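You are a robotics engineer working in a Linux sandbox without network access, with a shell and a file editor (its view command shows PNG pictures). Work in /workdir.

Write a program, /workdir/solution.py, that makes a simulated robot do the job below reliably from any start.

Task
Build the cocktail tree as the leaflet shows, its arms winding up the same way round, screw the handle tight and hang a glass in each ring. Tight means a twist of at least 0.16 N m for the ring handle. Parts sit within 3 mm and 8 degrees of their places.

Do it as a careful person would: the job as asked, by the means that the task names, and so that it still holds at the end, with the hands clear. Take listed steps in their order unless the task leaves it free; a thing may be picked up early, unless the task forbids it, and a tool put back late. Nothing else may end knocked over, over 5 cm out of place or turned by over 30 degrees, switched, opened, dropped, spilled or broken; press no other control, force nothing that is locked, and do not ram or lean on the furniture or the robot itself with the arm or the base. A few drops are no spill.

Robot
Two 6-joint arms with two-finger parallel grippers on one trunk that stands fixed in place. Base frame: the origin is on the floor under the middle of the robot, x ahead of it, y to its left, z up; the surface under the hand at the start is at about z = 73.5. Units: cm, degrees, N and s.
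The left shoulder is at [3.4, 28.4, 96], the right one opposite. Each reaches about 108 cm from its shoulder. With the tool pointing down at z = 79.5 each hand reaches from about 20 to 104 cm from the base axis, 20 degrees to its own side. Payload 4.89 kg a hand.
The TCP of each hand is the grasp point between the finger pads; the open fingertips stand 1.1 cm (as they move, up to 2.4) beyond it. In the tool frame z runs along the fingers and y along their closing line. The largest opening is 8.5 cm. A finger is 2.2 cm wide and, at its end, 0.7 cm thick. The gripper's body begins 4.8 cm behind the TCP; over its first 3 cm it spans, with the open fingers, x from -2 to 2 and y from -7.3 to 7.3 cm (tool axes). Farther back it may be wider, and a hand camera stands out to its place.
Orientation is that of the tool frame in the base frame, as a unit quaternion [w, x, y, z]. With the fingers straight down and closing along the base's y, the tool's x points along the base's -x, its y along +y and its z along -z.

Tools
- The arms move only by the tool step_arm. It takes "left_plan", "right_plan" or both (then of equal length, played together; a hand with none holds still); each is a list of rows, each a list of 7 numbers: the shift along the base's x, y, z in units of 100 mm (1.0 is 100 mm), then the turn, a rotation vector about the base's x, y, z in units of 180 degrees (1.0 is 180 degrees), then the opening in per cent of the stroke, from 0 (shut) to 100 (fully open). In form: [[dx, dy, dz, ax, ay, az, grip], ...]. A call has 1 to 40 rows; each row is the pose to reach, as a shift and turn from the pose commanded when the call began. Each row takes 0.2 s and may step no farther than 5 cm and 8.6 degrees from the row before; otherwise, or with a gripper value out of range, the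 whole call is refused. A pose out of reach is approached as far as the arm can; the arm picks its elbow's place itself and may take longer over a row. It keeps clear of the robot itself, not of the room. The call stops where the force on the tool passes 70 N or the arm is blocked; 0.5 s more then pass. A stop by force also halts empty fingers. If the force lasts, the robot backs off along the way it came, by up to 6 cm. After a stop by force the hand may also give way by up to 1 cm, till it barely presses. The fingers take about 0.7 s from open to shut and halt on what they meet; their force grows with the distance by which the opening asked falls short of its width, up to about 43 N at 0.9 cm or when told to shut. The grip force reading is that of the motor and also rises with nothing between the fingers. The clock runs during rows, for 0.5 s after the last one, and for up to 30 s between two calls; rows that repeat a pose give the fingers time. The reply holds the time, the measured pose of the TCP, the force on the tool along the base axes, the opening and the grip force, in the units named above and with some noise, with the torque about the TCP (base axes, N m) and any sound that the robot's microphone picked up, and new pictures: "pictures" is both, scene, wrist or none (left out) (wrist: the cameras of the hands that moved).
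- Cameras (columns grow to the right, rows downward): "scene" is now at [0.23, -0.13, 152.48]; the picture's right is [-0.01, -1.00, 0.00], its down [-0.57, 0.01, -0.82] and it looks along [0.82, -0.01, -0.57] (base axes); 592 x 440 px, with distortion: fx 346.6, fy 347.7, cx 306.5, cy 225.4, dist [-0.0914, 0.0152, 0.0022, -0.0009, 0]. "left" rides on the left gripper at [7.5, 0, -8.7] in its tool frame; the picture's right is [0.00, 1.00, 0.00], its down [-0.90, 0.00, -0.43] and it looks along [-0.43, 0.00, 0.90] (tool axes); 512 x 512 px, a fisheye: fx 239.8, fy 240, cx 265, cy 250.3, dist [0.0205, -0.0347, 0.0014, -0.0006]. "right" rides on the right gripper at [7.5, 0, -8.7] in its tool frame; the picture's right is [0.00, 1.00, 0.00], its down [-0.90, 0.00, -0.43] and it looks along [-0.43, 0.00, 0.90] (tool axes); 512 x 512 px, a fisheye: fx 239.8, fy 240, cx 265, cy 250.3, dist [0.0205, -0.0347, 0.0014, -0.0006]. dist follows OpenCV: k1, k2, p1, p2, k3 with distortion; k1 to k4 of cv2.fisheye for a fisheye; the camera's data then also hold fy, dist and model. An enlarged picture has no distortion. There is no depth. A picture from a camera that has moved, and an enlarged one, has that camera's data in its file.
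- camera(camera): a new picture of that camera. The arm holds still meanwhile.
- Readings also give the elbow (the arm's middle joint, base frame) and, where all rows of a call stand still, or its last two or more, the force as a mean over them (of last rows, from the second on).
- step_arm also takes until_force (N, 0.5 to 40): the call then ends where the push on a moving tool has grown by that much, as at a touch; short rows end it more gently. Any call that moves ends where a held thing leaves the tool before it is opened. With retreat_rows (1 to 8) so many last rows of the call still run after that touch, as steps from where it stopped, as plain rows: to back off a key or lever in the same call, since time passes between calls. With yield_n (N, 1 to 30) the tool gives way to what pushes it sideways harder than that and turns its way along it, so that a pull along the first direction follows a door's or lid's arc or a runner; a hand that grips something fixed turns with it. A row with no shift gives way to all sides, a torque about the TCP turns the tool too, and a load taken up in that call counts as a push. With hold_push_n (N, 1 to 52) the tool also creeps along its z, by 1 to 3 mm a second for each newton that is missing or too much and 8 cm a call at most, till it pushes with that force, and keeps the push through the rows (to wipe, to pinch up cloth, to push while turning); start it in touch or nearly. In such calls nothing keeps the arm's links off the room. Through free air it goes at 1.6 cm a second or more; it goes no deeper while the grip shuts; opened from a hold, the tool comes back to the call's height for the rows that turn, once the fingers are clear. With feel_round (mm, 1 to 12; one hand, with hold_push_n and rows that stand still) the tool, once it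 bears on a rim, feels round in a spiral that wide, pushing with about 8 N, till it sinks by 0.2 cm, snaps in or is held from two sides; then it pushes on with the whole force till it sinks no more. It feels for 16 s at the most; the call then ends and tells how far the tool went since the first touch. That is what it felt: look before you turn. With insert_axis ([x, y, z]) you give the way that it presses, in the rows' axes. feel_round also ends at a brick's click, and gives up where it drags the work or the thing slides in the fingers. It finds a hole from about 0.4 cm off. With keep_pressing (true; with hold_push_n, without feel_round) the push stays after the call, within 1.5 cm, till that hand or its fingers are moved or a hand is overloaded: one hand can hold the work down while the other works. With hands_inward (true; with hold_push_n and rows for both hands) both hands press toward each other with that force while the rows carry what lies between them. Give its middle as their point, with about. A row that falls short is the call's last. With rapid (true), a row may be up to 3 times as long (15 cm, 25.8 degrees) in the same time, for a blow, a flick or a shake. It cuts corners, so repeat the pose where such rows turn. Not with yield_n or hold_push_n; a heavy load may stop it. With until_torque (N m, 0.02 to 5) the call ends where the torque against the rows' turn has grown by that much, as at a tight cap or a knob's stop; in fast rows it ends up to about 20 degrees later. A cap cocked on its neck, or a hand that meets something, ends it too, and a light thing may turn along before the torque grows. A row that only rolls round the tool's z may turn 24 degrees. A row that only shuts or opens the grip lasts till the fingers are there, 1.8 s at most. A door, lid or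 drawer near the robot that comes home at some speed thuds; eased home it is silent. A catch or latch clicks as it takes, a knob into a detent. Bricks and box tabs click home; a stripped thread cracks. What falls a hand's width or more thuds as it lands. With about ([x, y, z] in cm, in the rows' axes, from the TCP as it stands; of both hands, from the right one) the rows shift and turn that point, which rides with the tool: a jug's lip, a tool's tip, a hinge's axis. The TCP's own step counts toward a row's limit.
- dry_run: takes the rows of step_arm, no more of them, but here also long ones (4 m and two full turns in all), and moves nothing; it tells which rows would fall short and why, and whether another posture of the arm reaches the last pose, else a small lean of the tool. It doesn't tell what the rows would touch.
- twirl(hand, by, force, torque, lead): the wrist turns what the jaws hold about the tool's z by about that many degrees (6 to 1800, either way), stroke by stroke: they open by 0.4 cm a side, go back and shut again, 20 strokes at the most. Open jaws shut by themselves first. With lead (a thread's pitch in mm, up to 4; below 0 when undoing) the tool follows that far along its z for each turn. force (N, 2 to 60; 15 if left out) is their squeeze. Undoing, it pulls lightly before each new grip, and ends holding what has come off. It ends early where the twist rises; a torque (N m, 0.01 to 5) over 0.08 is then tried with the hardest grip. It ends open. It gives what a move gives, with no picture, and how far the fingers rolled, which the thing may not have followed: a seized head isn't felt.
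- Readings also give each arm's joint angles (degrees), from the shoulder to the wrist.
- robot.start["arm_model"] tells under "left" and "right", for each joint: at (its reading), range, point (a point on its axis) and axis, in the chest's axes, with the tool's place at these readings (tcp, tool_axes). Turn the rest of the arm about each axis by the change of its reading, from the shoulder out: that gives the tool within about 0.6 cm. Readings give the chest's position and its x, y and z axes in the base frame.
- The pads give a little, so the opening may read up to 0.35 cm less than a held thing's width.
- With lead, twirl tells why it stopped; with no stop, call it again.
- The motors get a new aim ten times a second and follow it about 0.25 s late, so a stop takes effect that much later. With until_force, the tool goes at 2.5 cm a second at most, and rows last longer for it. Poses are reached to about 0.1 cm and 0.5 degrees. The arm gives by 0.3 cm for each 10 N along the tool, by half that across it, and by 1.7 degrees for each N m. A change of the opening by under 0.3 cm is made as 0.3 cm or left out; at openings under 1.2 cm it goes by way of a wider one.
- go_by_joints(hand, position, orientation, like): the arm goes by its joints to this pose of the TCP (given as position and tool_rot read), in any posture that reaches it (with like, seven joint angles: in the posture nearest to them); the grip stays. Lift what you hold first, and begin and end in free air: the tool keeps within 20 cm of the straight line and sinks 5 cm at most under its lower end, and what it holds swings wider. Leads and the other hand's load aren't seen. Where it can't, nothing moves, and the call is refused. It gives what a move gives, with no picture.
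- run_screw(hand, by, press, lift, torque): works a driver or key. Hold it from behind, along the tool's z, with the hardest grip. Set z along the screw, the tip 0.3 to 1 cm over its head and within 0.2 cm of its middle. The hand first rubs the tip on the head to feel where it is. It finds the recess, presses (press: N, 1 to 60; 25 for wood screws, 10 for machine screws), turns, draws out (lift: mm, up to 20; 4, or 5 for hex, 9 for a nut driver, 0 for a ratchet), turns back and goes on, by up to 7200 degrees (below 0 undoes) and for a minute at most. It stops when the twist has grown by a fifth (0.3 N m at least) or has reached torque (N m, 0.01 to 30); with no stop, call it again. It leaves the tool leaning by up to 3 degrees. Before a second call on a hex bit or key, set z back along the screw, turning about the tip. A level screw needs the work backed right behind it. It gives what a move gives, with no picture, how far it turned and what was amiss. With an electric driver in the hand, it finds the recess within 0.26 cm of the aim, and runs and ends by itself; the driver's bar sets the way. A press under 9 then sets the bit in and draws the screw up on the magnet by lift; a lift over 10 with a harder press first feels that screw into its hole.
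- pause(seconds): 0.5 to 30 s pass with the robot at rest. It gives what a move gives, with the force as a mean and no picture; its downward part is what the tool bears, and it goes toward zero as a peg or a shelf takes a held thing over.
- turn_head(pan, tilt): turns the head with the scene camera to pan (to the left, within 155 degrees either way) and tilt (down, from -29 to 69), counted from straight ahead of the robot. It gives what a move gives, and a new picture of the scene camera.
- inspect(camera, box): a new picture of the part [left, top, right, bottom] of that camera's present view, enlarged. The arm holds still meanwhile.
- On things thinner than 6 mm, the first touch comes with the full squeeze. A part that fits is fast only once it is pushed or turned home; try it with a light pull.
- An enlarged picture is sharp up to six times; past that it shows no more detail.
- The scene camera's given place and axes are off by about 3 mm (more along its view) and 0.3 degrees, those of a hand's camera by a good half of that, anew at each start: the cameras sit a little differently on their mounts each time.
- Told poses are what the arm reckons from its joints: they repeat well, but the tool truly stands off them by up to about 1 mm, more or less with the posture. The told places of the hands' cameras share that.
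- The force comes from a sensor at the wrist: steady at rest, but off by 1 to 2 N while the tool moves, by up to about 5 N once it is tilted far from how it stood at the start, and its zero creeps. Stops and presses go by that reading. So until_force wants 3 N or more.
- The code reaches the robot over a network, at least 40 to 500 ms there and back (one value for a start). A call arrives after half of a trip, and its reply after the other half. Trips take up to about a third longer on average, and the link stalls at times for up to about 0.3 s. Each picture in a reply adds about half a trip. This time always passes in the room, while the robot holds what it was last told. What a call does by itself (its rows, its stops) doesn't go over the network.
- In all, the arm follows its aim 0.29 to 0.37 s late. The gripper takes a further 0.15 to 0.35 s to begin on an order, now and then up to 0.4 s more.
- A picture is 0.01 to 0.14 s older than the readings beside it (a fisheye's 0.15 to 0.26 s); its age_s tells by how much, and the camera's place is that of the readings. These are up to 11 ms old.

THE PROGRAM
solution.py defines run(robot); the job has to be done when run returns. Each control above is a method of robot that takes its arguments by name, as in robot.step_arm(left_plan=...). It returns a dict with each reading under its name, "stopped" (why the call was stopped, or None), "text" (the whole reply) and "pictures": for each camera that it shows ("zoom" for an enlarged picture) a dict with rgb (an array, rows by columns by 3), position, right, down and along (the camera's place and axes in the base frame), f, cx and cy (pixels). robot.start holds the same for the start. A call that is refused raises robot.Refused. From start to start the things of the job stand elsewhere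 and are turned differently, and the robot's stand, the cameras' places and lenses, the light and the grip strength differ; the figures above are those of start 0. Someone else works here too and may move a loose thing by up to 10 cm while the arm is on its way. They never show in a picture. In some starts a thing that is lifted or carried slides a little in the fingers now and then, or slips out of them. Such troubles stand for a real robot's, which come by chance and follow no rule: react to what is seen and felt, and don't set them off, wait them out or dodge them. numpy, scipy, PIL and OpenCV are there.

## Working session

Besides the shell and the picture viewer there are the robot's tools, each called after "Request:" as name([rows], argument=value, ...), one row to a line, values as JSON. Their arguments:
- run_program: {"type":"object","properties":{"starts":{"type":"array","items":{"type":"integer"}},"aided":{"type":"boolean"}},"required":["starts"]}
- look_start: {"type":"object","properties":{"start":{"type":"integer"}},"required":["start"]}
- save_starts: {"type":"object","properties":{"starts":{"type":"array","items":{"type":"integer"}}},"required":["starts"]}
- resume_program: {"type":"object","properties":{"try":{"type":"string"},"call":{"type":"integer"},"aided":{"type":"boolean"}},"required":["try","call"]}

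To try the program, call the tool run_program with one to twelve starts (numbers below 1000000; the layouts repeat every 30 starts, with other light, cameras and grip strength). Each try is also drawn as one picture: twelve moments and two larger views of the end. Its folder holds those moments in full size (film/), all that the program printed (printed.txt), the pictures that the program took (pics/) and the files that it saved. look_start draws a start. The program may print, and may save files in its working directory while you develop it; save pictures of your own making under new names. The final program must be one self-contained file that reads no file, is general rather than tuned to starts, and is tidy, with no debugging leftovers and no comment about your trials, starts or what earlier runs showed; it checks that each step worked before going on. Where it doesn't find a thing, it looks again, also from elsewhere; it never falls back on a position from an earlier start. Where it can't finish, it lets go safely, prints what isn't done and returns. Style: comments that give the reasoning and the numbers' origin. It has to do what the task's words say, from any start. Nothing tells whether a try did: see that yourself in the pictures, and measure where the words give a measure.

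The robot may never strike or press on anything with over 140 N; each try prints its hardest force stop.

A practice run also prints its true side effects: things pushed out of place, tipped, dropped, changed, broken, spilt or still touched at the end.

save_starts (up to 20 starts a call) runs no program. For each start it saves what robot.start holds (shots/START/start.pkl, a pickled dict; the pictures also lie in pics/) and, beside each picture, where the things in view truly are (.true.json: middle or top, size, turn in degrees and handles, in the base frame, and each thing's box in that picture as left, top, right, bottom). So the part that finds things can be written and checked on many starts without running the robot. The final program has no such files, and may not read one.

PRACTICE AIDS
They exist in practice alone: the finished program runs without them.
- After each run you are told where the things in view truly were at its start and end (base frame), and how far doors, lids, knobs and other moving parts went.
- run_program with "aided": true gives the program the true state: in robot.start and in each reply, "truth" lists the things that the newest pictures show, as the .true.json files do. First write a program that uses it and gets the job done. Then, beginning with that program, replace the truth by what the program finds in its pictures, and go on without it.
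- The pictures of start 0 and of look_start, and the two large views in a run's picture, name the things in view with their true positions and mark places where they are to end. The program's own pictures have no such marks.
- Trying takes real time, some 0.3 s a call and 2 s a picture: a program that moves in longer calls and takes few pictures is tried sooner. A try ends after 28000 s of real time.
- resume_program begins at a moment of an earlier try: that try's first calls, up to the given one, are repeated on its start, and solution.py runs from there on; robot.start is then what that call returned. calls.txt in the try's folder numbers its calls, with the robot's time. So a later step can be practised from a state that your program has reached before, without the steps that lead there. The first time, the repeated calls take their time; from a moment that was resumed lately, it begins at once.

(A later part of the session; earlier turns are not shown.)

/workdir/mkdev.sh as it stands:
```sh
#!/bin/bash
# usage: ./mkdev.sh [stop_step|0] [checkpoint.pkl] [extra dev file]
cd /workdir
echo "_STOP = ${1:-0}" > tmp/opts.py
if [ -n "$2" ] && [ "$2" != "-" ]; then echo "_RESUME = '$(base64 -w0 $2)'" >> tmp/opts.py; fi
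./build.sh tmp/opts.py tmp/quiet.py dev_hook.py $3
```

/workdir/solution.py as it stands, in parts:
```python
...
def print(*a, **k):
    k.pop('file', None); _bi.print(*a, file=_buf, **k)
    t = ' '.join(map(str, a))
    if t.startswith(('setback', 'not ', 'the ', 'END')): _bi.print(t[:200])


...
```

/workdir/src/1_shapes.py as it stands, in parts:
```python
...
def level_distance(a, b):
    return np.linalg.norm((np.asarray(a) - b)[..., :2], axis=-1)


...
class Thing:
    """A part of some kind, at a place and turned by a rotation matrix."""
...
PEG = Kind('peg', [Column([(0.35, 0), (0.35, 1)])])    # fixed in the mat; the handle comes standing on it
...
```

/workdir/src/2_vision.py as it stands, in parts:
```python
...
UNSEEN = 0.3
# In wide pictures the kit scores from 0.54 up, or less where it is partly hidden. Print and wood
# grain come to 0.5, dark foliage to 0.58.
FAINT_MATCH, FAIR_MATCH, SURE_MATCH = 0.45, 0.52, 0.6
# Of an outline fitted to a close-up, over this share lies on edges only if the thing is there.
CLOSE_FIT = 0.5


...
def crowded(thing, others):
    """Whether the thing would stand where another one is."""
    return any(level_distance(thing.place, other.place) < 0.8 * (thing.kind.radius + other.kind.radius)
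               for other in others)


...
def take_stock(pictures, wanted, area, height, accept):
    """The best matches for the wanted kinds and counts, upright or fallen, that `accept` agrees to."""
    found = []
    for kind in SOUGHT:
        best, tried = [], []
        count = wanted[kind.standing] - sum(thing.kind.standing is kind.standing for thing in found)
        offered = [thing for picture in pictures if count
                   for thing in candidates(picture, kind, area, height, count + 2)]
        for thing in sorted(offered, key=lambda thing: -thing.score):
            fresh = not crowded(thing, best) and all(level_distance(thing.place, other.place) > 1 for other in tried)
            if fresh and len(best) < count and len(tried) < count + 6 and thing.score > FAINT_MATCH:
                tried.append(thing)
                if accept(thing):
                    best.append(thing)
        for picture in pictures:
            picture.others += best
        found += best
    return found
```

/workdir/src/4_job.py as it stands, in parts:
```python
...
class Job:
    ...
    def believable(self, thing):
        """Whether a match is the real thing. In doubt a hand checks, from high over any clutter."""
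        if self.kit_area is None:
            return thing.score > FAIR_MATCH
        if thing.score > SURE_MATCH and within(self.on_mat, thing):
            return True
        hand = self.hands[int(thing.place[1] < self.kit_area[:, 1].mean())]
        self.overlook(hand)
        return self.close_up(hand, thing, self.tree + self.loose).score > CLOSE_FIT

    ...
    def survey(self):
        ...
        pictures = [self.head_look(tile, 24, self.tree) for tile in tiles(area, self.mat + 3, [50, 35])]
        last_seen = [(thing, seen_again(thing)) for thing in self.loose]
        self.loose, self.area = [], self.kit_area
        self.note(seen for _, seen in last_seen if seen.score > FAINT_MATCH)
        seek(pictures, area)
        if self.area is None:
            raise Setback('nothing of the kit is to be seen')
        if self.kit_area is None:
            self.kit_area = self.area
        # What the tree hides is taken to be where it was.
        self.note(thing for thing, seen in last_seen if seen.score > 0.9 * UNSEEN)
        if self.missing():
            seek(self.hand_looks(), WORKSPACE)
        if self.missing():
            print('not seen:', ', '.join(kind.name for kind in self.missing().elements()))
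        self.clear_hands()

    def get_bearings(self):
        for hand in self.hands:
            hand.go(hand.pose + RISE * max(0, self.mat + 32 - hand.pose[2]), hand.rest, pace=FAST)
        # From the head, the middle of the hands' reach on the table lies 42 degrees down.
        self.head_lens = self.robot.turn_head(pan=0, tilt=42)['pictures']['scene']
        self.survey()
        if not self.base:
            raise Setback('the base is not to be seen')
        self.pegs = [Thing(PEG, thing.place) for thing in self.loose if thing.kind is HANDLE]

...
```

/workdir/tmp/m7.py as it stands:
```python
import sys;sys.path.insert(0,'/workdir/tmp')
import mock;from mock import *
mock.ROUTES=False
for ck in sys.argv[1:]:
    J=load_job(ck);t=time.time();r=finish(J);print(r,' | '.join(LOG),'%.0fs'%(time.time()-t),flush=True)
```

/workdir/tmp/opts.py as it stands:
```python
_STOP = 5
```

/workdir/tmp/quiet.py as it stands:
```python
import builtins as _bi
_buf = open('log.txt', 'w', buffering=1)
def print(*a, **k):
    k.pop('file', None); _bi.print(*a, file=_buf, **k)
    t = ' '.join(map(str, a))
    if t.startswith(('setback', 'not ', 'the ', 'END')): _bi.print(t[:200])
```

```bash
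cd /workdir && python - <<'EOF'
def edit(p,pairs):
    s=open(p).read()
    for a,b in pairs:
        assert s.count(a)==1,a
        s=s.replace(a,b)
    open(p,'w').write(s)
edit('src/2_vision.py',[('''# In wide pictures the kit scores from 0.54 up, or less where it is partly hidden. Print and wood
# grain come to 0.5, dark foliage to 0.58.
FAINT_MATCH, FAIR_MATCH, SURE_MATCH = 0.45, 0.52, 0.6
# Of an outline fitted to a close-up, over this share lies on edges only if the thing is there.
CLOSE_FIT = 0.5
''','''# In wide pictures the clear glasses score 0.48 to 0.63 and the other parts more, but print and wood
# grain come to 0.5 as well.
FAINT_MATCH, FAIR_MATCH, SURE_MATCH = 0.45, 0.52, 0.6
# Close-ups tell them apart: two thirds of a part's fitted outline lie on edges, a third of a likeness's.
FAIR_FIT, SURE_FIT = 0.5, 0.6
'''),
('''            fresh = not crowded(thing, best) and all(level_distance(thing.place, other.place) > 1 for other in tried)
            if fresh and len(best) < count and len(tried) < count + 6 and thing.score > FAINT_MATCH:
                tried.append(thing)
                if accept(thing):
''','''            if len(best) == count or len(tried) == count + 8 or thing.score < FAINT_MATCH:
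                break
            again = any(level_distance(thing.place, other.place) < 1 for other in tried)
            if not again and not crowded(thing, best + pictures[0].others):
                tried.append(thing)
                if accept(thing):
''')])
s=open('src/4_job.py').read().replace('self.tree + self.loose).score > CLOSE_FIT','self.tree + self.loose).score > SURE_FIT').replace('CLOSE_FIT','FAIR_FIT');open('src/4_job.py','w').write(s)
edit('src/4_job.py',[("            return thing.score > FAIR_MATCH\n","            return thing.score > FAIR_MATCH and not isinstance(thing.kind, Fallen)\n"),
("        self.pegs = [Thing(PEG","        self.kit_area = self.area\n        self.pegs = [Thing(PEG")])
EOF
sed -n 76,215p src/4_job.py
```

```text
        self.hands = Hand(robot, 'left'), Hand(robot, 'right')
        self.screwing_hand = None
        self.mat, self.head_error, self.head_lens = TABLE + 0.5, np.zeros(3), None
        self.kit_area = None               # the part of the table where the kit was laid out
        self.area = None                   # the same, widened round what has strayed: free of clutter
        self.base, self.built = None, []   # built parts are given in the base's frame
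        self.loose, self.pegs = [], []

    # -- What is where ------------------------------------------------------------------------

    @property
    def tree(self):
        return [self.base] + [self.on_tree(part) for part in self.built] if self.base else []

    @property
    def on_mat(self):
        """The mat reaches at least 2 cm beyond the kit, so to 2 cm inside its area."""
        return self.kit_area + [[2], [-2]]

    def on_tree(self, part):
        return part.carried(self.base.place, self.base.rot)

    def room(self, *without, tree=True):
        things = [thing for thing in self.loose + self.pegs if thing not in without]
        return Room(things + (self.tree if tree else []), self.mat, self.area)

    def head_look(self, point, radius, others=()):
        lens = self.head_lens
        local = np.array([lens['right'], lens['down'], lens['along']]) @ (point - lens['position'])
        return Picture(enlarge(self.robot, 'scene', lens, local, radius), self.head_error, others)

    def overlook(self, hand):
        """Bring a hand high over its half of the kit, leaning so that the fingers are out of the view."""
        middle = np.r_[self.kit_area.mean(0), self.mat]
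        hand.travel(np.r_[middle + [-10, 22 * hand.outward, 38], 0, 15, 0], self.room())

    def hand_looks(self):
        """Pictures of the whole workspace, each from the hand that is over that side of it."""
        pictures = []
        for hand in self.hands:
            self.overlook(hand)
            pictures += [hand.look(tile, 19) for tile in tiles(WORKSPACE, self.mat + 3, 27)
                         if (hand.place - tile)[1] * hand.outward < 35]
        return pictures

    def close_up(self, hand, thing, others=()):
        """A loose thing as a hand's camera measures it."""
        # What has strayed may rest on the mat's edge, or 0.9 cm lower on the table, where the head
        # camera takes it to be 1.2 cm farther off.
        fallen, strayed = isinstance(thing.kind, Fallen), not within(self.on_mat + [[-1], [1]], thing)
        return hand.measure(thing, 1.2 + 0.8 * strayed, rise=max(0.9 * strayed, 0.6 * fallen),
                            tilt=4.0 * (strayed or fallen), others=others)[0]

    def believable(self, thing):
        """Whether a match is the real thing. In doubt a hand checks, from high over any clutter."""
        if self.kit_area is None:
            return thing.score > FAIR_MATCH and not isinstance(thing.kind, Fallen)
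        if thing.score > SURE_MATCH and within(self.on_mat, thing):
            return True
        hand = self.hands[int(thing.place[1] < self.kit_area[:, 1].mean())]
        self.overlook(hand)
        return self.close_up(hand, thing, self.tree + self.loose).score > SURE_FIT

    def missing(self):
        return Counter(KIT + [BASE]) - Counter(thing.kind.standing for thing in self.tree + self.loose)

    def note(self, things):
        """Take note of those things that are still missing."""
        for thing in things:
            if not self.missing()[thing.kind.standing] or crowded(thing, self.loose):
                continue
            if thing.kind is BASE:
                self.base = thing
            else:
                self.loose.append(thing)
            # Things stand free, so the room between them and 4 cm round them holds nothing else.
            # Beside a fallen thing the knuckles need 7; they come from above, past low clutter.
            margin = np.array([4, 7 if isinstance(thing.kind, Fallen) else 4])
            points = np.vstack([thing.skin[:, :2] - margin, thing.skin[:, :2] + margin,
                                *([] if self.area is None else self.area)])
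            self.area = np.array([points.min(0), points.max(0)])

    def survey(self):
        """Find the base, if it is not yet known, and all that is not yet on the tree."""
        def seek(pictures, area):
            for picture in pictures:
                picture.others = self.tree + self.loose
            self.note(take_stock(pictures, self.missing(), area, self.mat, self.believable))

        def seen_again(thing):
            # The head camera is off by up to 0.8 cm at the mat's ends.
            return settle(min(pictures, key=lambda picture: picture.off_centre(thing.middle)), thing, 0.9)

        self.clear_hands()
        # Nothing is moved by more than 10 cm, of which the area's margin already covers 4.
        area = WORKSPACE if self.area is None else np.clip(self.area + [[-6], [6]], *WORKSPACE)
        # A picture is 48 cm wide; they overlap by an arm's length, so each thing is whole in one.
        pictures = [self.head_look(tile, 24, self.tree) for tile in tiles(area, self.mat + 3, [50, 35])]
        last_seen = [(thing, seen_again(thing)) for thing in self.loose]
        self.loose, self.area = [], self.kit_area
        self.note(seen for _, seen in last_seen if seen.score > FAINT_MATCH)
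        seek(pictures, area)
        if self.area is None:
            raise Setback('nothing of the kit is to be seen')
        if self.kit_area is None:
            self.kit_area = self.area
        # What the tree hides is taken to be where it was.
        self.note(thing for thing, seen in last_seen if seen.score > 0.9 * UNSEEN)
        if self.missing():
            seek(self.hand_looks(), WORKSPACE)
        if self.missing():
            print('not seen:', ', '.join(kind.name for kind in self.missing().elements()))
        self.clear_hands()

    def get_bearings(self):
        for hand in self.hands:
            hand.go(hand.pose + RISE * max(0, self.mat + 32 - hand.pose[2]), hand.rest, pace=FAST)
        # From the head, the middle of the hands' reach on the table lies 42 degrees down.
        self.head_lens = self.robot.turn_head(pan=0, tilt=42)['pictures']['scene']
        self.survey()
        if not self.base:
            raise Setback('the base is not to be seen')
        self.kit_area = self.area
        self.pegs = [Thing(PEG, thing.place) for thing in self.loose if thing.kind is HANDLE]

    def calibrate(self, hand):
        """Measure one flat part from all round: the differences tell how the camera is mounted."""
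        flat = [thing for thing in self.loose if thing.kind in (ARM, SPACER, COLLAR)]
        room = self.room()

        def views(thing):
            plane = bearing(thing.place - hand.shoulder)
            poses = np.array([[0, 0, 0, plane + yaw, lean, 0] for yaw, lean in
                              ((0, 10), (0, 35), (90, 0), (-90, 0), (140, STACK_LEAN), (-140, STACK_LEAN))], float)
            # From 18 cm, about as far as the camera is from things at work.
            poses[:, :3] = thing.middle - attitude(poses) @ (hand.camera_place + 18 * hand.camera_axes[2])
            return poses[hand.clearance(poses, room, hand.opening) > 2]

        thing = max(flat, key=lambda thing: len(views(thing)) - 0.05 * level_distance(thing.place, hand.shoulder))
        rows, places, seen = [], [], thing
```

```bash
cd /workdir && cat build.sh && ./build.sh && wc -l solution.py && awk 'length>116{print FILENAME": "FNR": "length}' solution.py; python - <<'EOF'
import ast,re,collections
s=open('solution.py').read();t=ast.parse(s)
names=collections.Counter(re.findall(r'[A-Za-z_]\w*',s))
for n in ast.walk(t):
    if isinstance(n,(ast.FunctionDef,ast.ClassDef)) and names[n.name]<2: print('unused def',n.name)
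    if isinstance(n,ast.Name) and isinstance(n.ctx,ast.Store) and names[n.id]<2: print('unused name',n.id,n.lineno)
    if isinstance(n,ast.Attribute) and isinstance(n.ctx,ast.Store) and names[n.attr]<2: print('unused attr',n.attr)
EOF
python -m pyflakes solution.py 2>&1 | head; python tmp/m7.py runs/032_start45/ck_045.pkl | cut -c1-60
```

```text
#!/bin/bash
# usage: ./build.sh [dev files...]
cd /workdir
python3 - "$@" <<'PY'
import sys,glob
parts=[open(f).read().strip('\n') for f in sorted(glob.glob('src/[0-9]_*.py'))+sys.argv[1:]]
open('solution.py','w').write('\n\n\n'.join(parts)+'\n')
PY
python3 -c "import ast;ast.parse(open('/workdir/solution.py').read())"
1699 solution.py
unused def run
python3.13: No module named pyflakes
ok r:sle(90,-4) l-52 b0 g3.0 | l:arm(82,23) l-52 b0 g1.4 | r
```

```bash
cd /workdir && rm -rf tmp/src_036 && cp -r src tmp/src_036 && ./mkdev.sh
```

```text
(no output)
```

Request:
run_program(starts=[57,58,59,60,61,62])

```text
start 57: the program ran to its end; ended at 1178 s after 452 calls; force stops 0; side effects: none; picture: runs/036_start57/film.png
truly, at the start (base frame, cm): long sleeve middle [90.3, -4.5, 78.1], turned -90.0 degrees; ring arm middle [90.8, 27.2, 75.4], turned 90.0 degrees; cordial glass middle [90.8, -18.0, 79.4], turned -90.0 degrees; short spacer middle [82.8, -4.0, 74.9], turned -90.0 degrees; ring arm middle [81.8, 27.2, 75.4], turned 90.0 degrees; cordial glass middle [90.8, -28.0, 79.4], turned -90.0 degrees; short spacer middle [75.8, -4.0, 74.9], turned -90.0 degrees; ring arm middle [72.8, 27.2, 75.4], turned 90.0 degrees; cordial glass middle [81.3, -18.5, 79.4], turned -90.0 degrees; short spacer middle [75.8, -10.5, 74.9], turned -90.0 degrees; ring arm middle [87.8, 42.2, 75.4],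 turned 90.0 degrees; cordial glass middle [81.3, -28.5, 79.4], turned -90.0 degrees; short spacer middle [82.8, -10.5, 74.9], turned -90.0 degrees; ring arm middle [78.8, 42.2, 75.4], turned 90.0 degrees; cordial glass middle [72.3, -23.0, 79.4], turned -90.0 degrees; top collar middle [90.3, -11.0, 74.8], turned -90.0 degrees
truly, at the end (base frame, cm): long sleeve middle [83.6, 10.6, 80.8], turned -80.0 degrees; ring arm middle [87.3, 7.7, 91.5], turned -37.0 degrees; cordial glass middle [75.1, 10.7, 83.0], turned -66.0 degrees; short spacer middle [83.5, 10.6, 87.0], turned -84.0 degrees; ring arm middle [78.8, 10.7, 85.5], turned 179.0 degrees; cordial glass middle [81.3, 18.8, 95.0], turned -83.0 degrees; short spacer middle [83.6, 10.6, 93.0], turned -84.0 degrees; ring arm middle [82.3, 15.1, 97.5], turned 105.0 degrees; cordial glass middle [90.3, 5.5, 89.0], turned -12.0 degrees; short spacer middle [83.6, 10.6, 90.0], turned -68.0 degrees; ring arm middle [82.0, 6.1, 88.5], turned -109.0 degrees; cordial glass middle [80.8, 2.6, 86.0], turned -67.0 degrees; short spacer middle [83.6, 10.6, 96.0], turned -80.0 degrees; ring arm middle [87.5, 13.2, 94.5], turned 34.0 degrees; cordial glass middle [90.6, 15.3, 92.0], turned -60.0 degrees; top collar middle [83.6, 10.5, 98.9], turned 21.0 degrees
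setback: the glass is not as it was
the tree is built, its handle is tight and all five glasses hang
END calls 452 clock 1178 real 1828

start 58: the program ran to its end; ended at 1051 s after 430 calls; force stops 0; side effects: none; picture: runs/036_start58/film.png
truly, at the start (base frame, cm): long sleeve middle [90.3, -4.5, 78.1], turned -90.0 degrees; ring arm middle [90.8, 27.2, 75.4], turned 90.0 degrees; cordial glass middle [90.8, -18.0, 79.4], turned -90.0 degrees; short spacer middle [82.8, -4.0, 74.9], turned -90.0 degrees; ring arm middle [81.8, 27.2, 75.4], turned 90.0 degrees; cordial glass middle [90.8, -28.0, 79.4], turned -90.0 degrees; short spacer middle [75.8, -4.0, 74.9], turned -90.0 degrees; ring arm middle [72.8, 27.2, 75.4], turned 90.0 degrees; cordial glass middle [81.3, -18.5, 79.4], turned -90.0 degrees; short spacer middle [75.8, -10.5, 74.9], turned -90.0 degrees; ring arm middle [87.8, 42.2, 75.4], turned 90.0 degrees; cordial glass middle [81.3, -28.5, 79.4], turned -90.0 degrees; short spacer middle [82.8, -10.5, 74.9], turned -90.0 degrees; ring arm middle [78.8, 42.2, 75.4], turned 90.0 degrees; cordial glass middle [72.3, -23.0, 79.4], turned -90.0 degrees; top collar middle [90.3, -11.0, 74.8], turned -90.0 degrees
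truly, at the end (base frame, cm): long sleeve middle [83.4, 10.7, 80.8], turned -79.0 degrees; ring arm middle [87.3, 7.9, 91.5], turned -36.0 degrees; cordial glass middle [80.8, 2.6, 86.0], turned -72.0 degrees; short spacer middle [83.4, 10.7, 87.0], turned -83.0 degrees; ring arm middle [78.7, 10.7, 85.5], turned -180.0 degrees; cordial glass middle [75.0, 10.7, 83.0], turned -47.0 degrees; short spacer middle [83.5, 10.7, 96.0], turned -84.0 degrees; ring arm middle [82.0, 15.2, 97.5], turned 107.0 degrees; cordial glass middle [90.4, 15.7, 92.0], turned -102.0 degrees; short spacer middle [83.5, 10.7, 93.0], turned -60.0 degrees; ring arm middle [82.0, 6.2, 88.5], turned -108.0 degrees; cordial glass middle [90.4, 5.7, 89.0], turned 34.0 degrees; short spacer middle [83.4, 10.7, 90.0], turned -83.0 degrees; ring arm middle [87.3, 13.4, 94.5], turned 36.0 degrees; cordial glass middle [80.9, 18.8, 95.0], turned -60.0 degrees; top collar middle [83.5, 10.7, 98.9], turned 29.0 degrees
the tree is built, its handle is tight and all five glasses hang
END calls 430 clock 1051 real 1699

start 59: the program ran to its end; ended at 986 s after 406 calls; force stops 0; side effects: none; picture: runs/036_start59/film.png
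truly, at the start (base frame, cm): long sleeve middle [90.3, -4.5, 78.1], turned -90.0 degrees; ring arm middle [90.8, 27.2, 75.4], turned 90.0 degrees; cordial glass middle [90.8, -18.0, 79.4], turned -90.0 degrees; short spacer middle [82.8, -4.0, 74.9], turned -90.0 degrees; ring arm middle [81.8, 27.2, 75.4], turned 90.0 degrees; cordial glass middle [90.8, -28.0, 79.4], turned -90.0 degrees; short spacer middle [75.8, -4.0, 74.9], turned -90.0 degrees; ring arm middle [72.8, 27.2, 75.4], turned 90.0 degrees; cordial glass middle [81.3, -18.5, 79.4], turned -90.0 degrees; short spacer middle [75.8, -10.5, 74.9], turned -90.0 degrees; ring arm middle [87.8, 42.2, 75.4], turned 90.0 degrees; cordial glass middle [81.3, -28.5, 79.4], turned -90.0 degrees; short spacer middle [82.8, -10.5, 74.9], turned -90.0 degrees; ring arm middle [78.8, 42.2, 75.4], turned 90.0 degrees; cordial glass middle [72.3, -23.0, 79.4], turned -90.0 degrees; top collar middle [90.3, -11.0, 74.8], turned -90.0 degrees
truly, at the end (base frame, cm): long sleeve middle [83.6, 10.8, 80.8], turned -78.0 degrees; ring arm middle [87.4, 8.0, 91.5], turned -36.0 degrees; cordial glass middle [80.9, 2.7, 86.0], turned -72.0 degrees; short spacer middle [83.5, 10.8, 87.0], turned -82.0 degrees; ring arm middle [78.8, 10.8, 85.5], turned -180.0 degrees; cordial glass middle [75.1, 10.8, 83.0], turned -29.0 degrees; short spacer middle [83.5, 10.8, 96.0], turned -83.0 degrees; ring arm middle [82.1, 15.3, 97.5], turned 107.0 degrees; cordial glass middle [90.4, 15.7, 92.0], turned -110.0 degrees; short spacer middle [83.5, 10.8, 93.0], turned -60.0 degrees; ring arm middle [82.1, 6.3, 88.5], turned -108.0 degrees; cordial glass middle [90.5, 5.8, 89.0], turned 34.0 degrees; short spacer middle [83.5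, 10.8, 90.0], turned -79.0 degrees; ring arm middle [87.4, 13.5, 94.5], turned 35.0 degrees; cordial glass middle [81.1, 18.9, 95.0], turned -60.0 degrees; top collar middle [83.5, 10.7, 98.9], turned 28.0 degrees
the tree is built, its handle is tight and all five glasses hang
END calls 406 clock 986 real 1639

start 60: the program ran to its end; ended at 994 s after 406 calls; force stops 0; side effects: none; picture: runs/036_start60/film.png
truly, at the start (base frame, cm): long sleeve middle [90.3, -4.5, 78.1], turned -90.0 degrees; ring arm middle [90.8, 27.2, 75.4], turned 90.0 degrees; cordial glass middle [90.8, -18.0, 79.4], turned -90.0 degrees; short spacer middle [82.8, -4.0, 74.9], turned -90.0 degrees; ring arm middle [81.8, 27.2, 75.4], turned 90.0 degrees; cordial glass middle [90.8, -28.0, 79.4], turned -90.0 degrees; short spacer middle [75.8, -4.0, 74.9], turned -90.0 degrees; ring arm middle [72.8, 27.2, 75.4], turned 90.0 degrees; cordial glass middle [81.3, -18.5, 79.4], turned -90.0 degrees; short spacer middle [75.8, -10.5, 74.9], turned -90.0 degrees; ring arm middle [87.8, 42.2, 75.4], turned 90.0 degrees; cordial glass middle [81.3, -28.5, 79.4], turned -90.0 degrees; short spacer middle [82.8, -10.5, 74.9], turned -90.0 degrees; ring arm middle [78.8, 42.2, 75.4], turned 90.0 degrees; cordial glass middle [72.3, -23.0, 79.4], turned -90.0 degrees; top collar middle [90.3, -11.0, 74.8], turned -90.0 degrees
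truly, at the end (base frame, cm): long sleeve middle [83.3, 10.9, 80.8], turned -81.0 degrees; ring arm middle [86.9, 8.0, 91.5], turned -38.0 degrees; cordial glass middle [80.3, 2.9, 86.0], turned -72.0 degrees; short spacer middle [83.2, 11.0, 87.0], turned -84.0 degrees; ring arm middle [78.6, 11.2, 85.5], turned 177.0 degrees; cordial glass middle [74.8, 11.4, 83.0], turned -41.0 degrees; short spacer middle [83.2, 10.9, 96.0], turned -86.0 degrees; ring arm middle [82.1, 15.5, 97.5], turned 104.0 degrees; cordial glass middle [90.4, 15.5, 92.0], turned -110.0 degrees; short spacer middle [83.3, 10.9, 93.0], turned -61.0 degrees; ring arm middle [81.6, 6.5, 88.5], turned -111.0 degrees; cordial glass middle [89.8, 5.7, 89.0], turned 36.0 degrees; short spacer middle [83.3, 10.9, 90.0], turned -84.0 degrees; ring arm middle [87.2, 13.5, 94.5], turned 33.0 degrees; cordial glass middle [81.1, 19.1, 95.0], turned -61.0 degrees; top collar middle [83.2, 11.0, 98.9], turned 28.0 degrees
the tree is built, its handle is tight and all five glasses hang
END calls 406 clock 994 real 1538

start 61: the program ran to its end; ended at 1304 s after 482 calls; force stops 0; side effects: none; picture: runs/036_start61/film.png
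truly, at the start (base frame, cm): long sleeve middle [90.3, -4.5, 78.1], turned -90.0 degrees; ring arm middle [90.8, 27.2, 75.4], turned 90.0 degrees; cordial glass middle [90.8, -18.0, 79.4], turned -90.0 degrees; short spacer middle [82.8, -4.0, 74.9], turned -90.0 degrees; ring arm middle [81.8, 27.2, 75.4], turned 90.0 degrees; cordial glass middle [90.8, -28.0, 79.4], turned -90.0 degrees; short spacer middle [75.8, -4.0, 74.9], turned -90.0 degrees; ring arm middle [72.8, 27.2, 75.4], turned 90.0 degrees; cordial glass middle [81.3, -18.5, 79.4], turned -90.0 degrees; short spacer middle [75.8, -10.5, 74.9], turned -90.0 degrees; ring arm middle [87.8, 42.2, 75.4], turned 90.0 degrees; cordial glass middle [81.3, -28.5, 79.4], turned -90.0 degrees; short spacer middle [82.8, -10.5, 74.9], turned -90.0 degrees; ring arm middle [78.8, 42.2, 75.4], turned 90.0 degrees; cordial glass middle [72.3, -23.0, 79.4], turned -90.0 degrees; top collar middle [90.3, -11.0, 74.8], turned -90.0 degrees
truly, at the end (base frame, cm): long sleeve middle [83.5, 10.8, 80.8], turned -78.0 degrees; ring arm middle [87.4, 13.4, 94.5], turned 34.0 degrees; cordial glass middle [80.7, 2.8, 86.0], turned -72.0 degrees; short spacer middle [83.5, 10.7, 87.0], turned -84.0 degrees; ring arm middle [78.8, 10.8, 85.5], turned 179.0 degrees; cordial glass middle [75.1, 10.8, 83.0], turned -47.0 degrees; short spacer middle [83.5, 10.8, 93.0], turned -83.0 degrees; ring arm middle [82.1, 15.3, 97.5], turned 107.0 degrees; cordial glass middle [90.2, 5.6, 89.0], turned -69.0 degrees; short spacer middle [83.5, 10.7, 90.0], turned -67.0 degrees; ring arm middle [82.0, 6.3, 88.5], turned -109.0 degrees; cordial glass middle [81.0, 18.9, 95.0], turned 103.0 degrees; short spacer middle [83.5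, 10.8, 96.0], turned -78.0 degrees; ring arm middle [87.3, 7.9, 91.5], turned -37.0 degrees; cordial glass middle [90.4, 15.6, 92.0], turned -62.0 degrees; top collar middle [83.5, 10.7, 98.9], turned 12.0 degrees
setback: the left hand was stopped: stopped in row 8 (left hand): the held thing left the tool; the commanded pose is now the measured one
the ring arm has slipped out of the fingers
setback: the right hand was stopped: stopped in row 6 (right hand): the held thing left the tool; the commanded pose is now the measured one
the glass has slipped out of the fingers
the tree is built, its handle is tight and all five glasses hang
END calls 482 clock 1304 real 2040

start 62: the program ran to its end; ended at 955 s after 404 calls; force stops 0; side effects: none; picture: runs/036_start62/film.png
truly, at the start (base frame, cm): long sleeve middle [90.3, -4.5, 78.1], turned -90.0 degrees; ring arm middle [90.8, 27.2, 75.4], turned 90.0 degrees; cordial glass middle [90.8, -18.0, 79.4], turned -90.0 degrees; short spacer middle [82.8, -4.0, 74.9], turned -90.0 degrees; ring arm middle [81.8, 27.2, 75.4], turned 90.0 degrees; cordial glass middle [90.8, -28.0, 79.4], turned -90.0 degrees; short spacer middle [75.8, -4.0, 74.9], turned -90.0 degrees; ring arm middle [72.8, 27.2, 75.4], turned 90.0 degrees; cordial glass middle [81.3, -18.5, 79.4], turned -90.0 degrees; short spacer middle [75.8, -10.5, 74.9], turned -90.0 degrees; ring arm middle [87.8, 42.2, 75.4], turned 90.0 degrees; cordial glass middle [81.3, -28.5, 79.4], turned -90.0 degrees; short spacer middle [82.8, -10.5, 74.9], turned -90.0 degrees; ring arm middle [78.8, 42.2, 75.4], turned 90.0 degrees; cordial glass middle [72.3, -23.0, 79.4], turned -90.0 degrees; top collar middle [90.3, -11.0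, 74.8], turned -90.0 degrees
truly, at the end (base frame, cm): long sleeve middle [83.4, 10.8, 80.8], turned -80.0 degrees; ring arm middle [87.2, 7.9, 91.5], turned -37.0 degrees; cordial glass middle [80.6, 2.8, 86.0], turned -72.0 degrees; short spacer middle [83.4, 10.7, 87.0], turned -84.0 degrees; ring arm middle [78.7, 10.9, 85.5], turned 178.0 degrees; cordial glass middle [74.9, 11.0, 83.0], turned -29.0 degrees; short spacer middle [83.4, 10.8, 93.0], turned -84.0 degrees; ring arm middle [82.2, 15.3, 97.5], turned 105.0 degrees; cordial glass middle [90.4, 15.6, 92.0], turned -108.0 degrees; short spacer middle [83.5, 10.7, 90.0], turned -68.0 degrees; ring arm middle [81.8, 6.3, 88.5], turned -109.0 degrees; cordial glass middle [90.3, 5.6, 89.0], turned 33.0 degrees; short spacer middle [83.4, 10.8, 96.0], turned -79.0 degrees; ring arm middle [87.3, 13.4, 94.5], turned 34.0 degrees; cordial glass middle [81.2, 18.9, 95.0], turned -60.0 degrees; top collar middle [83.4, 10.7, 98.9], turned -93.0 degrees
the tree is built, its handle is tight and all five glasses hang
END calls 404 clock 955 real 1518
```

```bash
cd /workdir && ls && cat build.sh && ls runs | tail -15 && wc -l src/*.py && diff -r src tmp/src_036 && echo same
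```

```text
build.sh
dev_hook.py
devlib.py
kin.py
lib_dev.py
measure.py
measure2.py
measure3.py
mkdev.sh
mont.py
pics
runs
shots
show.sh
solution.py
src
start0
t_close.py
t_dbg.py
t_kin.py
t_plan.py
t_survey.py
tmp
#!/bin/bash
# usage: ./build.sh [dev files...]
cd /workdir
python3 - "$@" <<'PY'
import sys,glob
parts=[open(f).read().strip('\n') for f in sorted(glob.glob('src/[0-9]_*.py'))+sys.argv[1:]]
open('solution.py','w').write('\n\n\n'.join(parts)+'\n')
PY
python3 -c "import ast;ast.parse(open('/workdir/solution.py').read())"
032_start50
032_start51
032_start52
033_start45
034_start46
035_start53
035_start54
035_start55
035_start56
036_start57
036_start58
036_start59
036_start60
036_start61
036_start62
  361 src/1_shapes.py
  270 src/2_vision.py
  336 src/3_motion.py
  726 src/4_job.py
 1693 total
same
```

```bash
cd /workdir && for s in 57 61; do echo == $s; ls runs/036_start$s | head -20; cat runs/036_start$s/printed.txt | head -40; done
```

```text
== 57
calls.txt
ck_007.pkl
ck_022.pkl
ck_035.pkl
ck_045.pkl
ck_062.pkl
ck_081.pkl
ck_098.pkl
ck_116.pkl
ck_132.pkl
ck_152.pkl
ck_169.pkl
ck_187.pkl
ck_203.pkl
ck_220.pkl
ck_237.pkl
ck_258.pkl
ck_320.pkl
ck_355.pkl
ck_372.pkl
setback: the glass is not as it was
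the tree is built, its handle is tight and all five glasses hang
END calls 452 clock 1178 real 1828
== 61
calls.txt
ck_007.pkl
ck_022.pkl
ck_035.pkl
ck_045.pkl
ck_062.pkl
ck_081.pkl
ck_098.pkl
ck_117.pkl
ck_133.pkl
ck_171.pkl
ck_188.pkl
ck_206.pkl
ck_223.pkl
ck_240.pkl
ck_257.pkl
ck_289.pkl
ck_351.pkl
ck_367.pkl
ck_384.pkl
setback: the left hand was stopped: stopped in row 8 (left hand): the held thing left the tool; the commanded pose is now the measured one
the ring arm has slipped out of the fingers
setback: the right hand was stopped: stopped in row 6 (right hand): the held thing left the tool; the commanded pose is now the measured one
the glass has slipped out of the fingers
the tree is built, its handle is tight and all five glasses hang
END calls 482 clock 1304 real 2040
```

```bash
cd /workdir && cat src/1_shapes.py
```

```text
"""Build the cocktail tree, screw its handle tight and hang the five glasses.

The leaflet's order, from the marble base up its five-sided post: the long sleeve, an arm
pointing at the builder, four times a short spacer and an arm a fifth of a turn further
counter-clockwise (seen from above), the top collar, the ring handle, a glass in each ring.

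Things are found by fitting the outlines of their known shapes to the pictures: roughly with
the head camera, then closely with the camera of the hand that takes them.
Units: cm, degrees and N, in the robot's base frame.
"""
import itertools
from collections import Counter, namedtuple

import cv2
import numpy as np
from scipy.ndimage import map_coordinates
from scipy.spatial import cKDTree
from scipy.spatial.transform import Rotation

UP = np.array([0.0, 0.0, 1.0])


class Setback(Exception):
    """A step went wrong in a way that a fresh look and another attempt may mend."""


def unit(v):
    return v / np.maximum(np.linalg.norm(v, axis=-1, keepdims=True), 1e-9)


def heading(angle):
    """Level unit vector(s) at this angle from the base's x."""
    a = np.radians(angle)
    return np.stack([np.cos(a), np.sin(a), np.zeros_like(a)], -1)


def bearing(v):
    return np.degrees(np.arctan2(v[1], v[0]))


def wrap(angle, period=360.0):
    return (angle + period / 2) % period - period / 2


def spin(angle):
    """Matrix of a turn about the vertical."""
    return Rotation.from_rotvec(UP * np.radians(angle)).as_matrix()


def level_distance(a, b):
    return np.linalg.norm((np.asarray(a) - b)[..., :2], axis=-1)


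# ---------------------------------------------------------------------------------------------
# Shapes. A solid tells its edges as seen from an eye (points with tangents, `gap` apart), which
# points lie inside it (to hide edges), and points on its skin (to keep the hands clear of it).

SKIN_DEPTH = 0.025    # points this close under a surface count as outside: no edge hides itself


def line(a, b, gap):
    count = max(2, int(np.linalg.norm(b - a) / gap))
    share = (np.arange(count)[:, None] + 0.5) / count
    return a + (b - a) * share, np.tile(unit(b - a), (count, 1))


def pentagon(radius, z):
    """Corners (the first one twice) of a pentagon with a flat side towards +x."""
    return radius * heading(36.0 + 72 * np.arange(6)) + UP * z


def loop(radius, z, five_sided, gap):
    if five_sided:
        return [line(a, b, gap) for a, b in itertools.pairwise(pentagon(radius, z))]
    angles = np.linspace(0, 360, max(8, int(2 * np.pi * radius / gap)), endpoint=False)
    return [(radius * heading(angles) + UP * z, heading(angles + 90))]


class Column:
    """Upright round or five-sided solid. Profile and bore list (radius, z) from the bottom up."""

    def __init__(self, profile, bore=(), five_sided=False, five_sided_bore=False, x=0.0):
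        self.profile, self.bore = np.array(profile, float), np.array(bore, float)
        self.five_sided, self.five_sided_bore = five_sided, five_sided_bore
        self.centre = np.array([x, 0.0, 0.0])

    def edges(self, eye, gap):
        eye = eye - self.centre
        found = [e for r, z in self.profile for e in loop(r, z, self.five_sided, gap)]
        found += [e for r, z in self.bore for e in loop(r, z, self.five_sided_bore, gap)]
        for (r0, z0), (r1, z1) in itertools.pairwise(self.profile):
            if self.five_sided:
                sides = 36.0 + 72 * np.arange(5)
            else:
                # A cone's outline runs where the sight lines touch its section at eye level.
                cosine = (r0 + (r1 - r0) * (eye[2] - z0) / (z1 - z0)) / (np.hypot(*eye[:2]) + 1e-6)
                half = np.degrees(np.arccos(np.clip(cosine, -1, 1)))
                sides = bearing(eye) + np.array([half, -half]) if abs(cosine) < 0.97 else []
            found += [line(r0 * heading(a) + UP * z0, r1 * heading(a) + UP * z1, gap) for a in sides]
        return [(points + self.centre, tangents) for points, tangents in found]

    def contains(self, points):
        points = points - self.centre
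        z = points[..., 2]

        def radius(five_sided):
            if five_sided:
                return (points @ heading(72.0 * np.arange(5)).T).max(-1) / np.cos(np.radians(36))
            return np.hypot(points[..., 0], points[..., 1])

        outer = np.interp(z, self.profile[:, 1], self.profile[:, 0], left=0, right=0)
        inside = radius(self.five_sided) < outer - SKIN_DEPTH
        if len(self.bore):
            inner = np.interp(z, self.bore[:, 1], self.bore[:, 0])
            inside &= radius(self.five_sided_bore) > inner + SKIN_DEPTH
        return inside

    def skin(self):
        low, high = self.profile[[0, -1], 1]
        levels = np.linspace(low, high, 2 + int(high - low))
        radii = np.interp(levels, self.profile[:, 1], self.profile[:, 0])
        return np.vstack([loop(r, z, False, 1.1)[0][0] for r, z in zip(radii, levels)]) + self.centre


class Bar:
    """Level bar along x, resting on z = 0."""

    def __init__(self, start, end, half_width, height):
        self.low, self.high = np.array([start, -half_width, 0]), np.array([end, half_width, height])

    def edges(self, eye, gap):
        return [line(np.array([self.low[0], y, z]), np.array([self.high[0], y, z]), gap)
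                for y in (self.low[1], self.high[1]) for z in (0, self.high[2])]

    def contains(self, points):
        return ((points > self.low + SKIN_DEPTH) & (points < self.high - SKIN_DEPTH)).all(-1)

    def skin(self):
        return np.vstack([points for points, _ in self.edges(None, 1.0)])


class Hoop:
    """Ring of round wire, standing in the x-z plane."""

    def __init__(self, radius, wire, z):
        self.radius, self.wire, self.centre = radius, wire, UP * z

    def core(self, gap):
        points, tangents = loop(self.radius, 0, False, gap)[0]
        return points[:, [0, 2, 1]] + self.centre, tangents[:, [0, 2, 1]]

    def edges(self, eye, gap):
        points, tangents = self.core(gap)
        sights = unit(points - eye)
        across = unit(np.cross(tangents, sights)) * self.wire
        found = [(points + across, tangents), (points - across, tangents)]
        # Seen edgewise, the ring ends in two round caps, where the wire runs along the sight line.
        along = (tangents * sights).sum(1)
        for end in (along.argmin(), along.argmax()):
            plane = np.array([unit(across[end]), np.cross(sights[end], unit(across[end]))])
            rim, rim_tangents = loop(self.wire, 0, False, gap)[0]
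            found.append((points[end] + rim[:, :2] @ plane, rim_tangents[:, :2] @ plane))
        return found

    def contains(self, points):
        x, y, z = np.moveaxis(points - self.centre, -1, 0)
        return np.hypot(np.hypot(x, z) - self.radius, y) < self.wire - 2 * SKIN_DEPTH

    def skin(self):
        points, _ = self.core(1.0)
        return self.centre + (points - self.centre) * (1 + self.wire / self.radius)


class Fitted:
    """One solid of a part, in the frame of the whole that the part belongs to."""

    def __init__(self, solid, part):
        self.solid, self.part = solid, part

    def edges(self, eye, gap):
        return [(self.part.world(points), tangents @ self.part.rot.T)
                for points, tangents in self.solid.edges(self.part.local(eye), gap)]

    def contains(self, points):
        return self.solid.contains(self.part.local(points))

    def skin(self):
        return self.part.world(self.solid.skin())


# How a toppled part is taken: how high on its axis, its least width there, how far past the axis
# the fingertips go, and how far the hand may bank about the axis till one of them meets the mat.
Hold = namedtuple('Hold', 'height least_width depth bank')


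class Kind:
    """A kind of part; its origin is the middle of its underside.

    period: the turn after which it looks the same (0: round). width: across the grip.
    bite: how far below its top the fingertips reach. detail: the piece that close-ups show.
    guises: ways to move it that leave it looking the same, and offer another grip.
    """

    def __init__(self, name, solids, colour=None, period=0, width=0.0, bite=0.0, detail=None, hold=None):
        self.name, self.solids, self.colour, self.period = name, solids, colour, period
        self.width, self.least_width, self.bite, self.hold = width, width, bite, hold
        self.detail, self.standing, self.guises = detail or self, self, [Thing(self, np.zeros(3))]
        self.skin = np.vstack([solid.skin() for solid in solids])
        low, high = self.skin.min(0), self.skin.max(0)
        self.height, self.middle = high[2], (low + high) / 2
        self.size = np.linalg.norm(self.skin - self.middle, axis=1).max()
        if isinstance(solids[0], Column):
            self.radius, (rim, top) = solids[0].profile[:, 0].max(), solids[0].profile[-1]
            self.face = 0.8 * rim * heading(np.arange(0, 360, 30.0)) + UP * top    # shows its colour


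class Fallen(Kind):
    """A part that leans or lies with its top towards +x, rolled about its own axis.

    The origin is on the mat, under where it is taken. `inside` is the part proper in this frame.
    """

    def __init__(self, standing, tilt, roll=90.0):
        rot, hold = Rotation.from_euler('zy', [roll, tilt], degrees=True).as_matrix(), standing.hold
        outline, _ = Thing(standing, np.zeros(3), rot).outline(np.array([1000.0, 0, 0]), 0.2)
        width = 2 * np.abs(outline[:, 1]).max()
        held = Kind(standing.name, standing.solids, width=width, bite=standing.height - hold.height + hold.depth)
        self.inside = Thing(held, [-hold.height * rot[0, 2], 0, -outline[:, 2].min()], rot)
        super().__init__(f'fallen {standing.name}', [Fitted(solid, self.inside) for solid in standing.solids],
                         standing.colour, period=360, width=width)
        pivot = self.inside.world(UP * hold.height)
        self.bite = self.height - max(pivot[2] - hold.depth, 0.15)
        self.standing, self.radius, self.face = standing, standing.radius, self.inside.world(0.6 * standing.face)
        self.least_width = held.least_width = hold.least_width
        if hold.bank and tilt > 75:
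            # A banked hand reaches farther, and stays clear of what stands on one side.
            rolls = Rotation.from_rotvec(np.outer([hold.bank, -hold.bank], heading(0.0)), degrees=True)
            self.guises += [Thing(self, pivot - turn @ pivot, turn) for turn in rolls.as_matrix()]
            if len(standing.solids) == 1:    # a plain tube can be taken by either end
                self.guises += [guise.carried(self.middle * [2, 0, 0], spin(180)) for guise in self.guises]


def in_sight(points, eye, bodies):
    """Which points none of the bodies hides from the eye."""
    seen = np.ones(len(points), bool)
    for body in bodies:
        seen[seen] = ~body.hides(points[seen], eye)
    return seen


class Thing:
    """A part of some kind, at a place and turned by a rotation matrix."""

    def __init__(self, kind, place, rot=np.eye(3), score=0.0):
        self.kind, self.place, self.rot, self.score = kind, np.array(place, float), rot, score

    @property
    def yaw(self):
        return bearing(self.rot[:, 0])

    @property
    def tilt(self):
        return np.degrees(np.arccos(min(1.0, self.rot[2, 2])))

    @property
    def middle(self):
        return self.world(self.kind.middle)

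    @property
    def skin(self):
        return self.world(self.kind.skin)

    def world(self, points):
        return points @ self.rot.T + self.place

    def local(self, points):
        return (points - self.place) @ self.rot

    def shifted(self, shift):
        return Thing(self.kind, self.place + shift, self.rot, self.score)

    def carried(self, place, rot):
        """This thing, given in some frame, when that frame stands at place and rot."""
        return Thing(self.kind, rot @ self.place + place, rot @ self.rot, self.score)

    def seen_from(self, place, rot):
        """This thing in the frame that stands at place and rot."""
        return self.carried(-place @ rot, rot.T)

    def hides(self, points, eye):
        """Which points the eye cannot see for this thing."""
        sight = unit(eye - points)
        along = ((self.middle - points) * sight).sum(1)
        miss = np.linalg.norm(points + sight * along[:, None] - self.middle, axis=1)
        near = (miss < self.kind.size + 0.5) & (along > -self.kind.size)
        hidden = np.zeros(len(points), bool)
        if near.any():
            # Fine steps next to the point, where its own body is, then even ones across the thing.
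            across = along[near, None] + np.arange(-self.kind.size, self.kind.size, 0.25)
            close = np.tile([0.08, 0.16, 0.28], (near.sum(), 1))
            steps = np.hstack([close, np.maximum(across, 0.08)])
            probes = self.local(points[near, None] + sight[near, None] * steps[..., None])
            hidden[near] = np.any([solid.contains(probes).any(1) for solid in self.kind.solids], 0)
        return hidden

    def outline(self, eye, gap, others=()):
        """Points and tangents of the edges that the eye sees, with others in the way."""
        edges = [e for solid in self.kind.solids for e in solid.edges(self.local(eye), gap)]
        points = self.world(np.vstack([e[0] for e in edges]))
        tangents = np.vstack([e[1] for e in edges]) @ self.rot.T
        # An edge that runs along the sight line has no direction in the picture.
        seen = np.linalg.norm(np.cross(tangents, unit(points - eye)), axis=1) > 0.25
        seen[seen] = in_sight(points[seen], eye, [self, *others])
        return points[seen], tangents[seen]


# The kit's measures, read from enlarged pictures of the hand cameras.
BASE_HEIGHT = 2.65
POST_TOP = 23.7       # above the mat; the threaded stud begins here
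STUD_TOP = 25.9
POST_RADIUS = 0.855   # to its corners; the arms' holes are 0.03 wider, the spacers' 0.05
ARM_LENGTH = 8.5      # from the hub's axis to the middle of the ring
RING_HEIGHT = 0.5
GLASS_DROP = 7.05     # a glass's cone meets the ring's bore this far above its foot

STUD = Column([(0.385, POST_TOP), (0.385, STUD_TOP - 0.1), (0.29, STUD_TOP)])
ARM_HUB = Column([(1.6, 0), (1.6, 2)], [(0.885, 0), (0.885, 2)], five_sided_bore=True)
ARM_RING = Column([(2.55, 0), (2.55, RING_HEIGHT)], [(2.1, 0), (2.1, RING_HEIGHT)], x=ARM_LENGTH)

POST_END = Kind('post', [Column([(POST_RADIUS, POST_TOP - 0.5), (0.48, POST_TOP)], five_sided=True), STUD],
                period=72)
HUB = Kind('hub', [ARM_HUB, Bar(1.6, 2.6, 0.36, RING_HEIGHT)], period=360)

BASE = Kind('base', [Column([(7, 0.45), (7, 2.25), (6.6, BASE_HEIGHT)]),
                     Column([(0.8, BASE_HEIGHT), (0.8, POST_TOP - 0.4)]), STUD],
            'white', width=1.55, bite=5.2, detail=POST_END)
SLEEVE = Kind('long sleeve', [Column([(1.6, 0), (1.6, 7.5)], [(0.9, 7.38), (1.02, 7.5)])],
              'dark', width=3.2, bite=2.4, hold=Hold(6.2, 3.2, 0.7, 19))
SPACER = Kind('short spacer', [Column([(1.6, 0), (1.6, 1)], [(0.9, 0.12), (1.02, 1)])],
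              'dark', width=3.2, bite=0.86)
# The fingertips stay 0.2 above the spoke, so the hub can be taken from any side.
ARM = Kind('ring arm', [ARM_HUB, Bar(1.6, 6.0, 0.36, RING_HEIGHT), ARM_RING],
           'brass', period=360, width=3.2, bite=1.3, detail=HUB)
COLLAR = Kind('top collar', [Column([(1.8, 0), (1.8, 0.8)], [(0.44, 0.08), (0.47, 0.8)])],
              'white', width=3.6, bite=0.66)
# Taken by its round hub, which centres it; the ring stands edgewise between the fingers.
HANDLE = Kind('ring handle', [Column([(1.28, 0), (1.28, 1.48), (0.88, 2.17)]), Hoop(2.07, 0.39, 3.95)],
              'brass', period=180, width=2.6, bite=5.85, hold=Hold(3.95, 0.78, 1.0, 0))
FOOT = Kind('foot', [Column([(1.92, 0.1), (0.55, 0.55)]), Column([(0.37, 0.55), (0.37, 3.5)])])
GLASS = Kind('glass', [Column([(0.4, 3.5), (2.7, 8.3), (2.7, 10)], [(0, 3.8), (2.5, 10)]), *FOOT.solids],
             width=5.4, bite=2.1, hold=Hold(9.1, 5.4, 1.0, 27))
RING = Kind('ring', [Column(ARM_RING.profile, ARM_RING.bore)])
PEG = Kind('peg', [Column([(0.35, 0), (0.35, 1)])])    # fixed in the mat; the handle comes standing on it

# Large and plain things are sought first, as what is found hides what lies behind it. A toppled
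# handle rests on its hub and its ring, a glass on its foot's rim and its bowl.
SOUGHT = [BASE, SLEEVE, Fallen(SLEEVE, 90), ARM, HANDLE, Fallen(HANDLE, 101), COLLAR, SPACER,
          GLASS, Fallen(GLASS, 84.6)]

STACK = [SLEEVE, ARM] + [SPACER, ARM] * 4 + [COLLAR]
KIT = STACK + [HANDLE] + [GLASS] * 5
```

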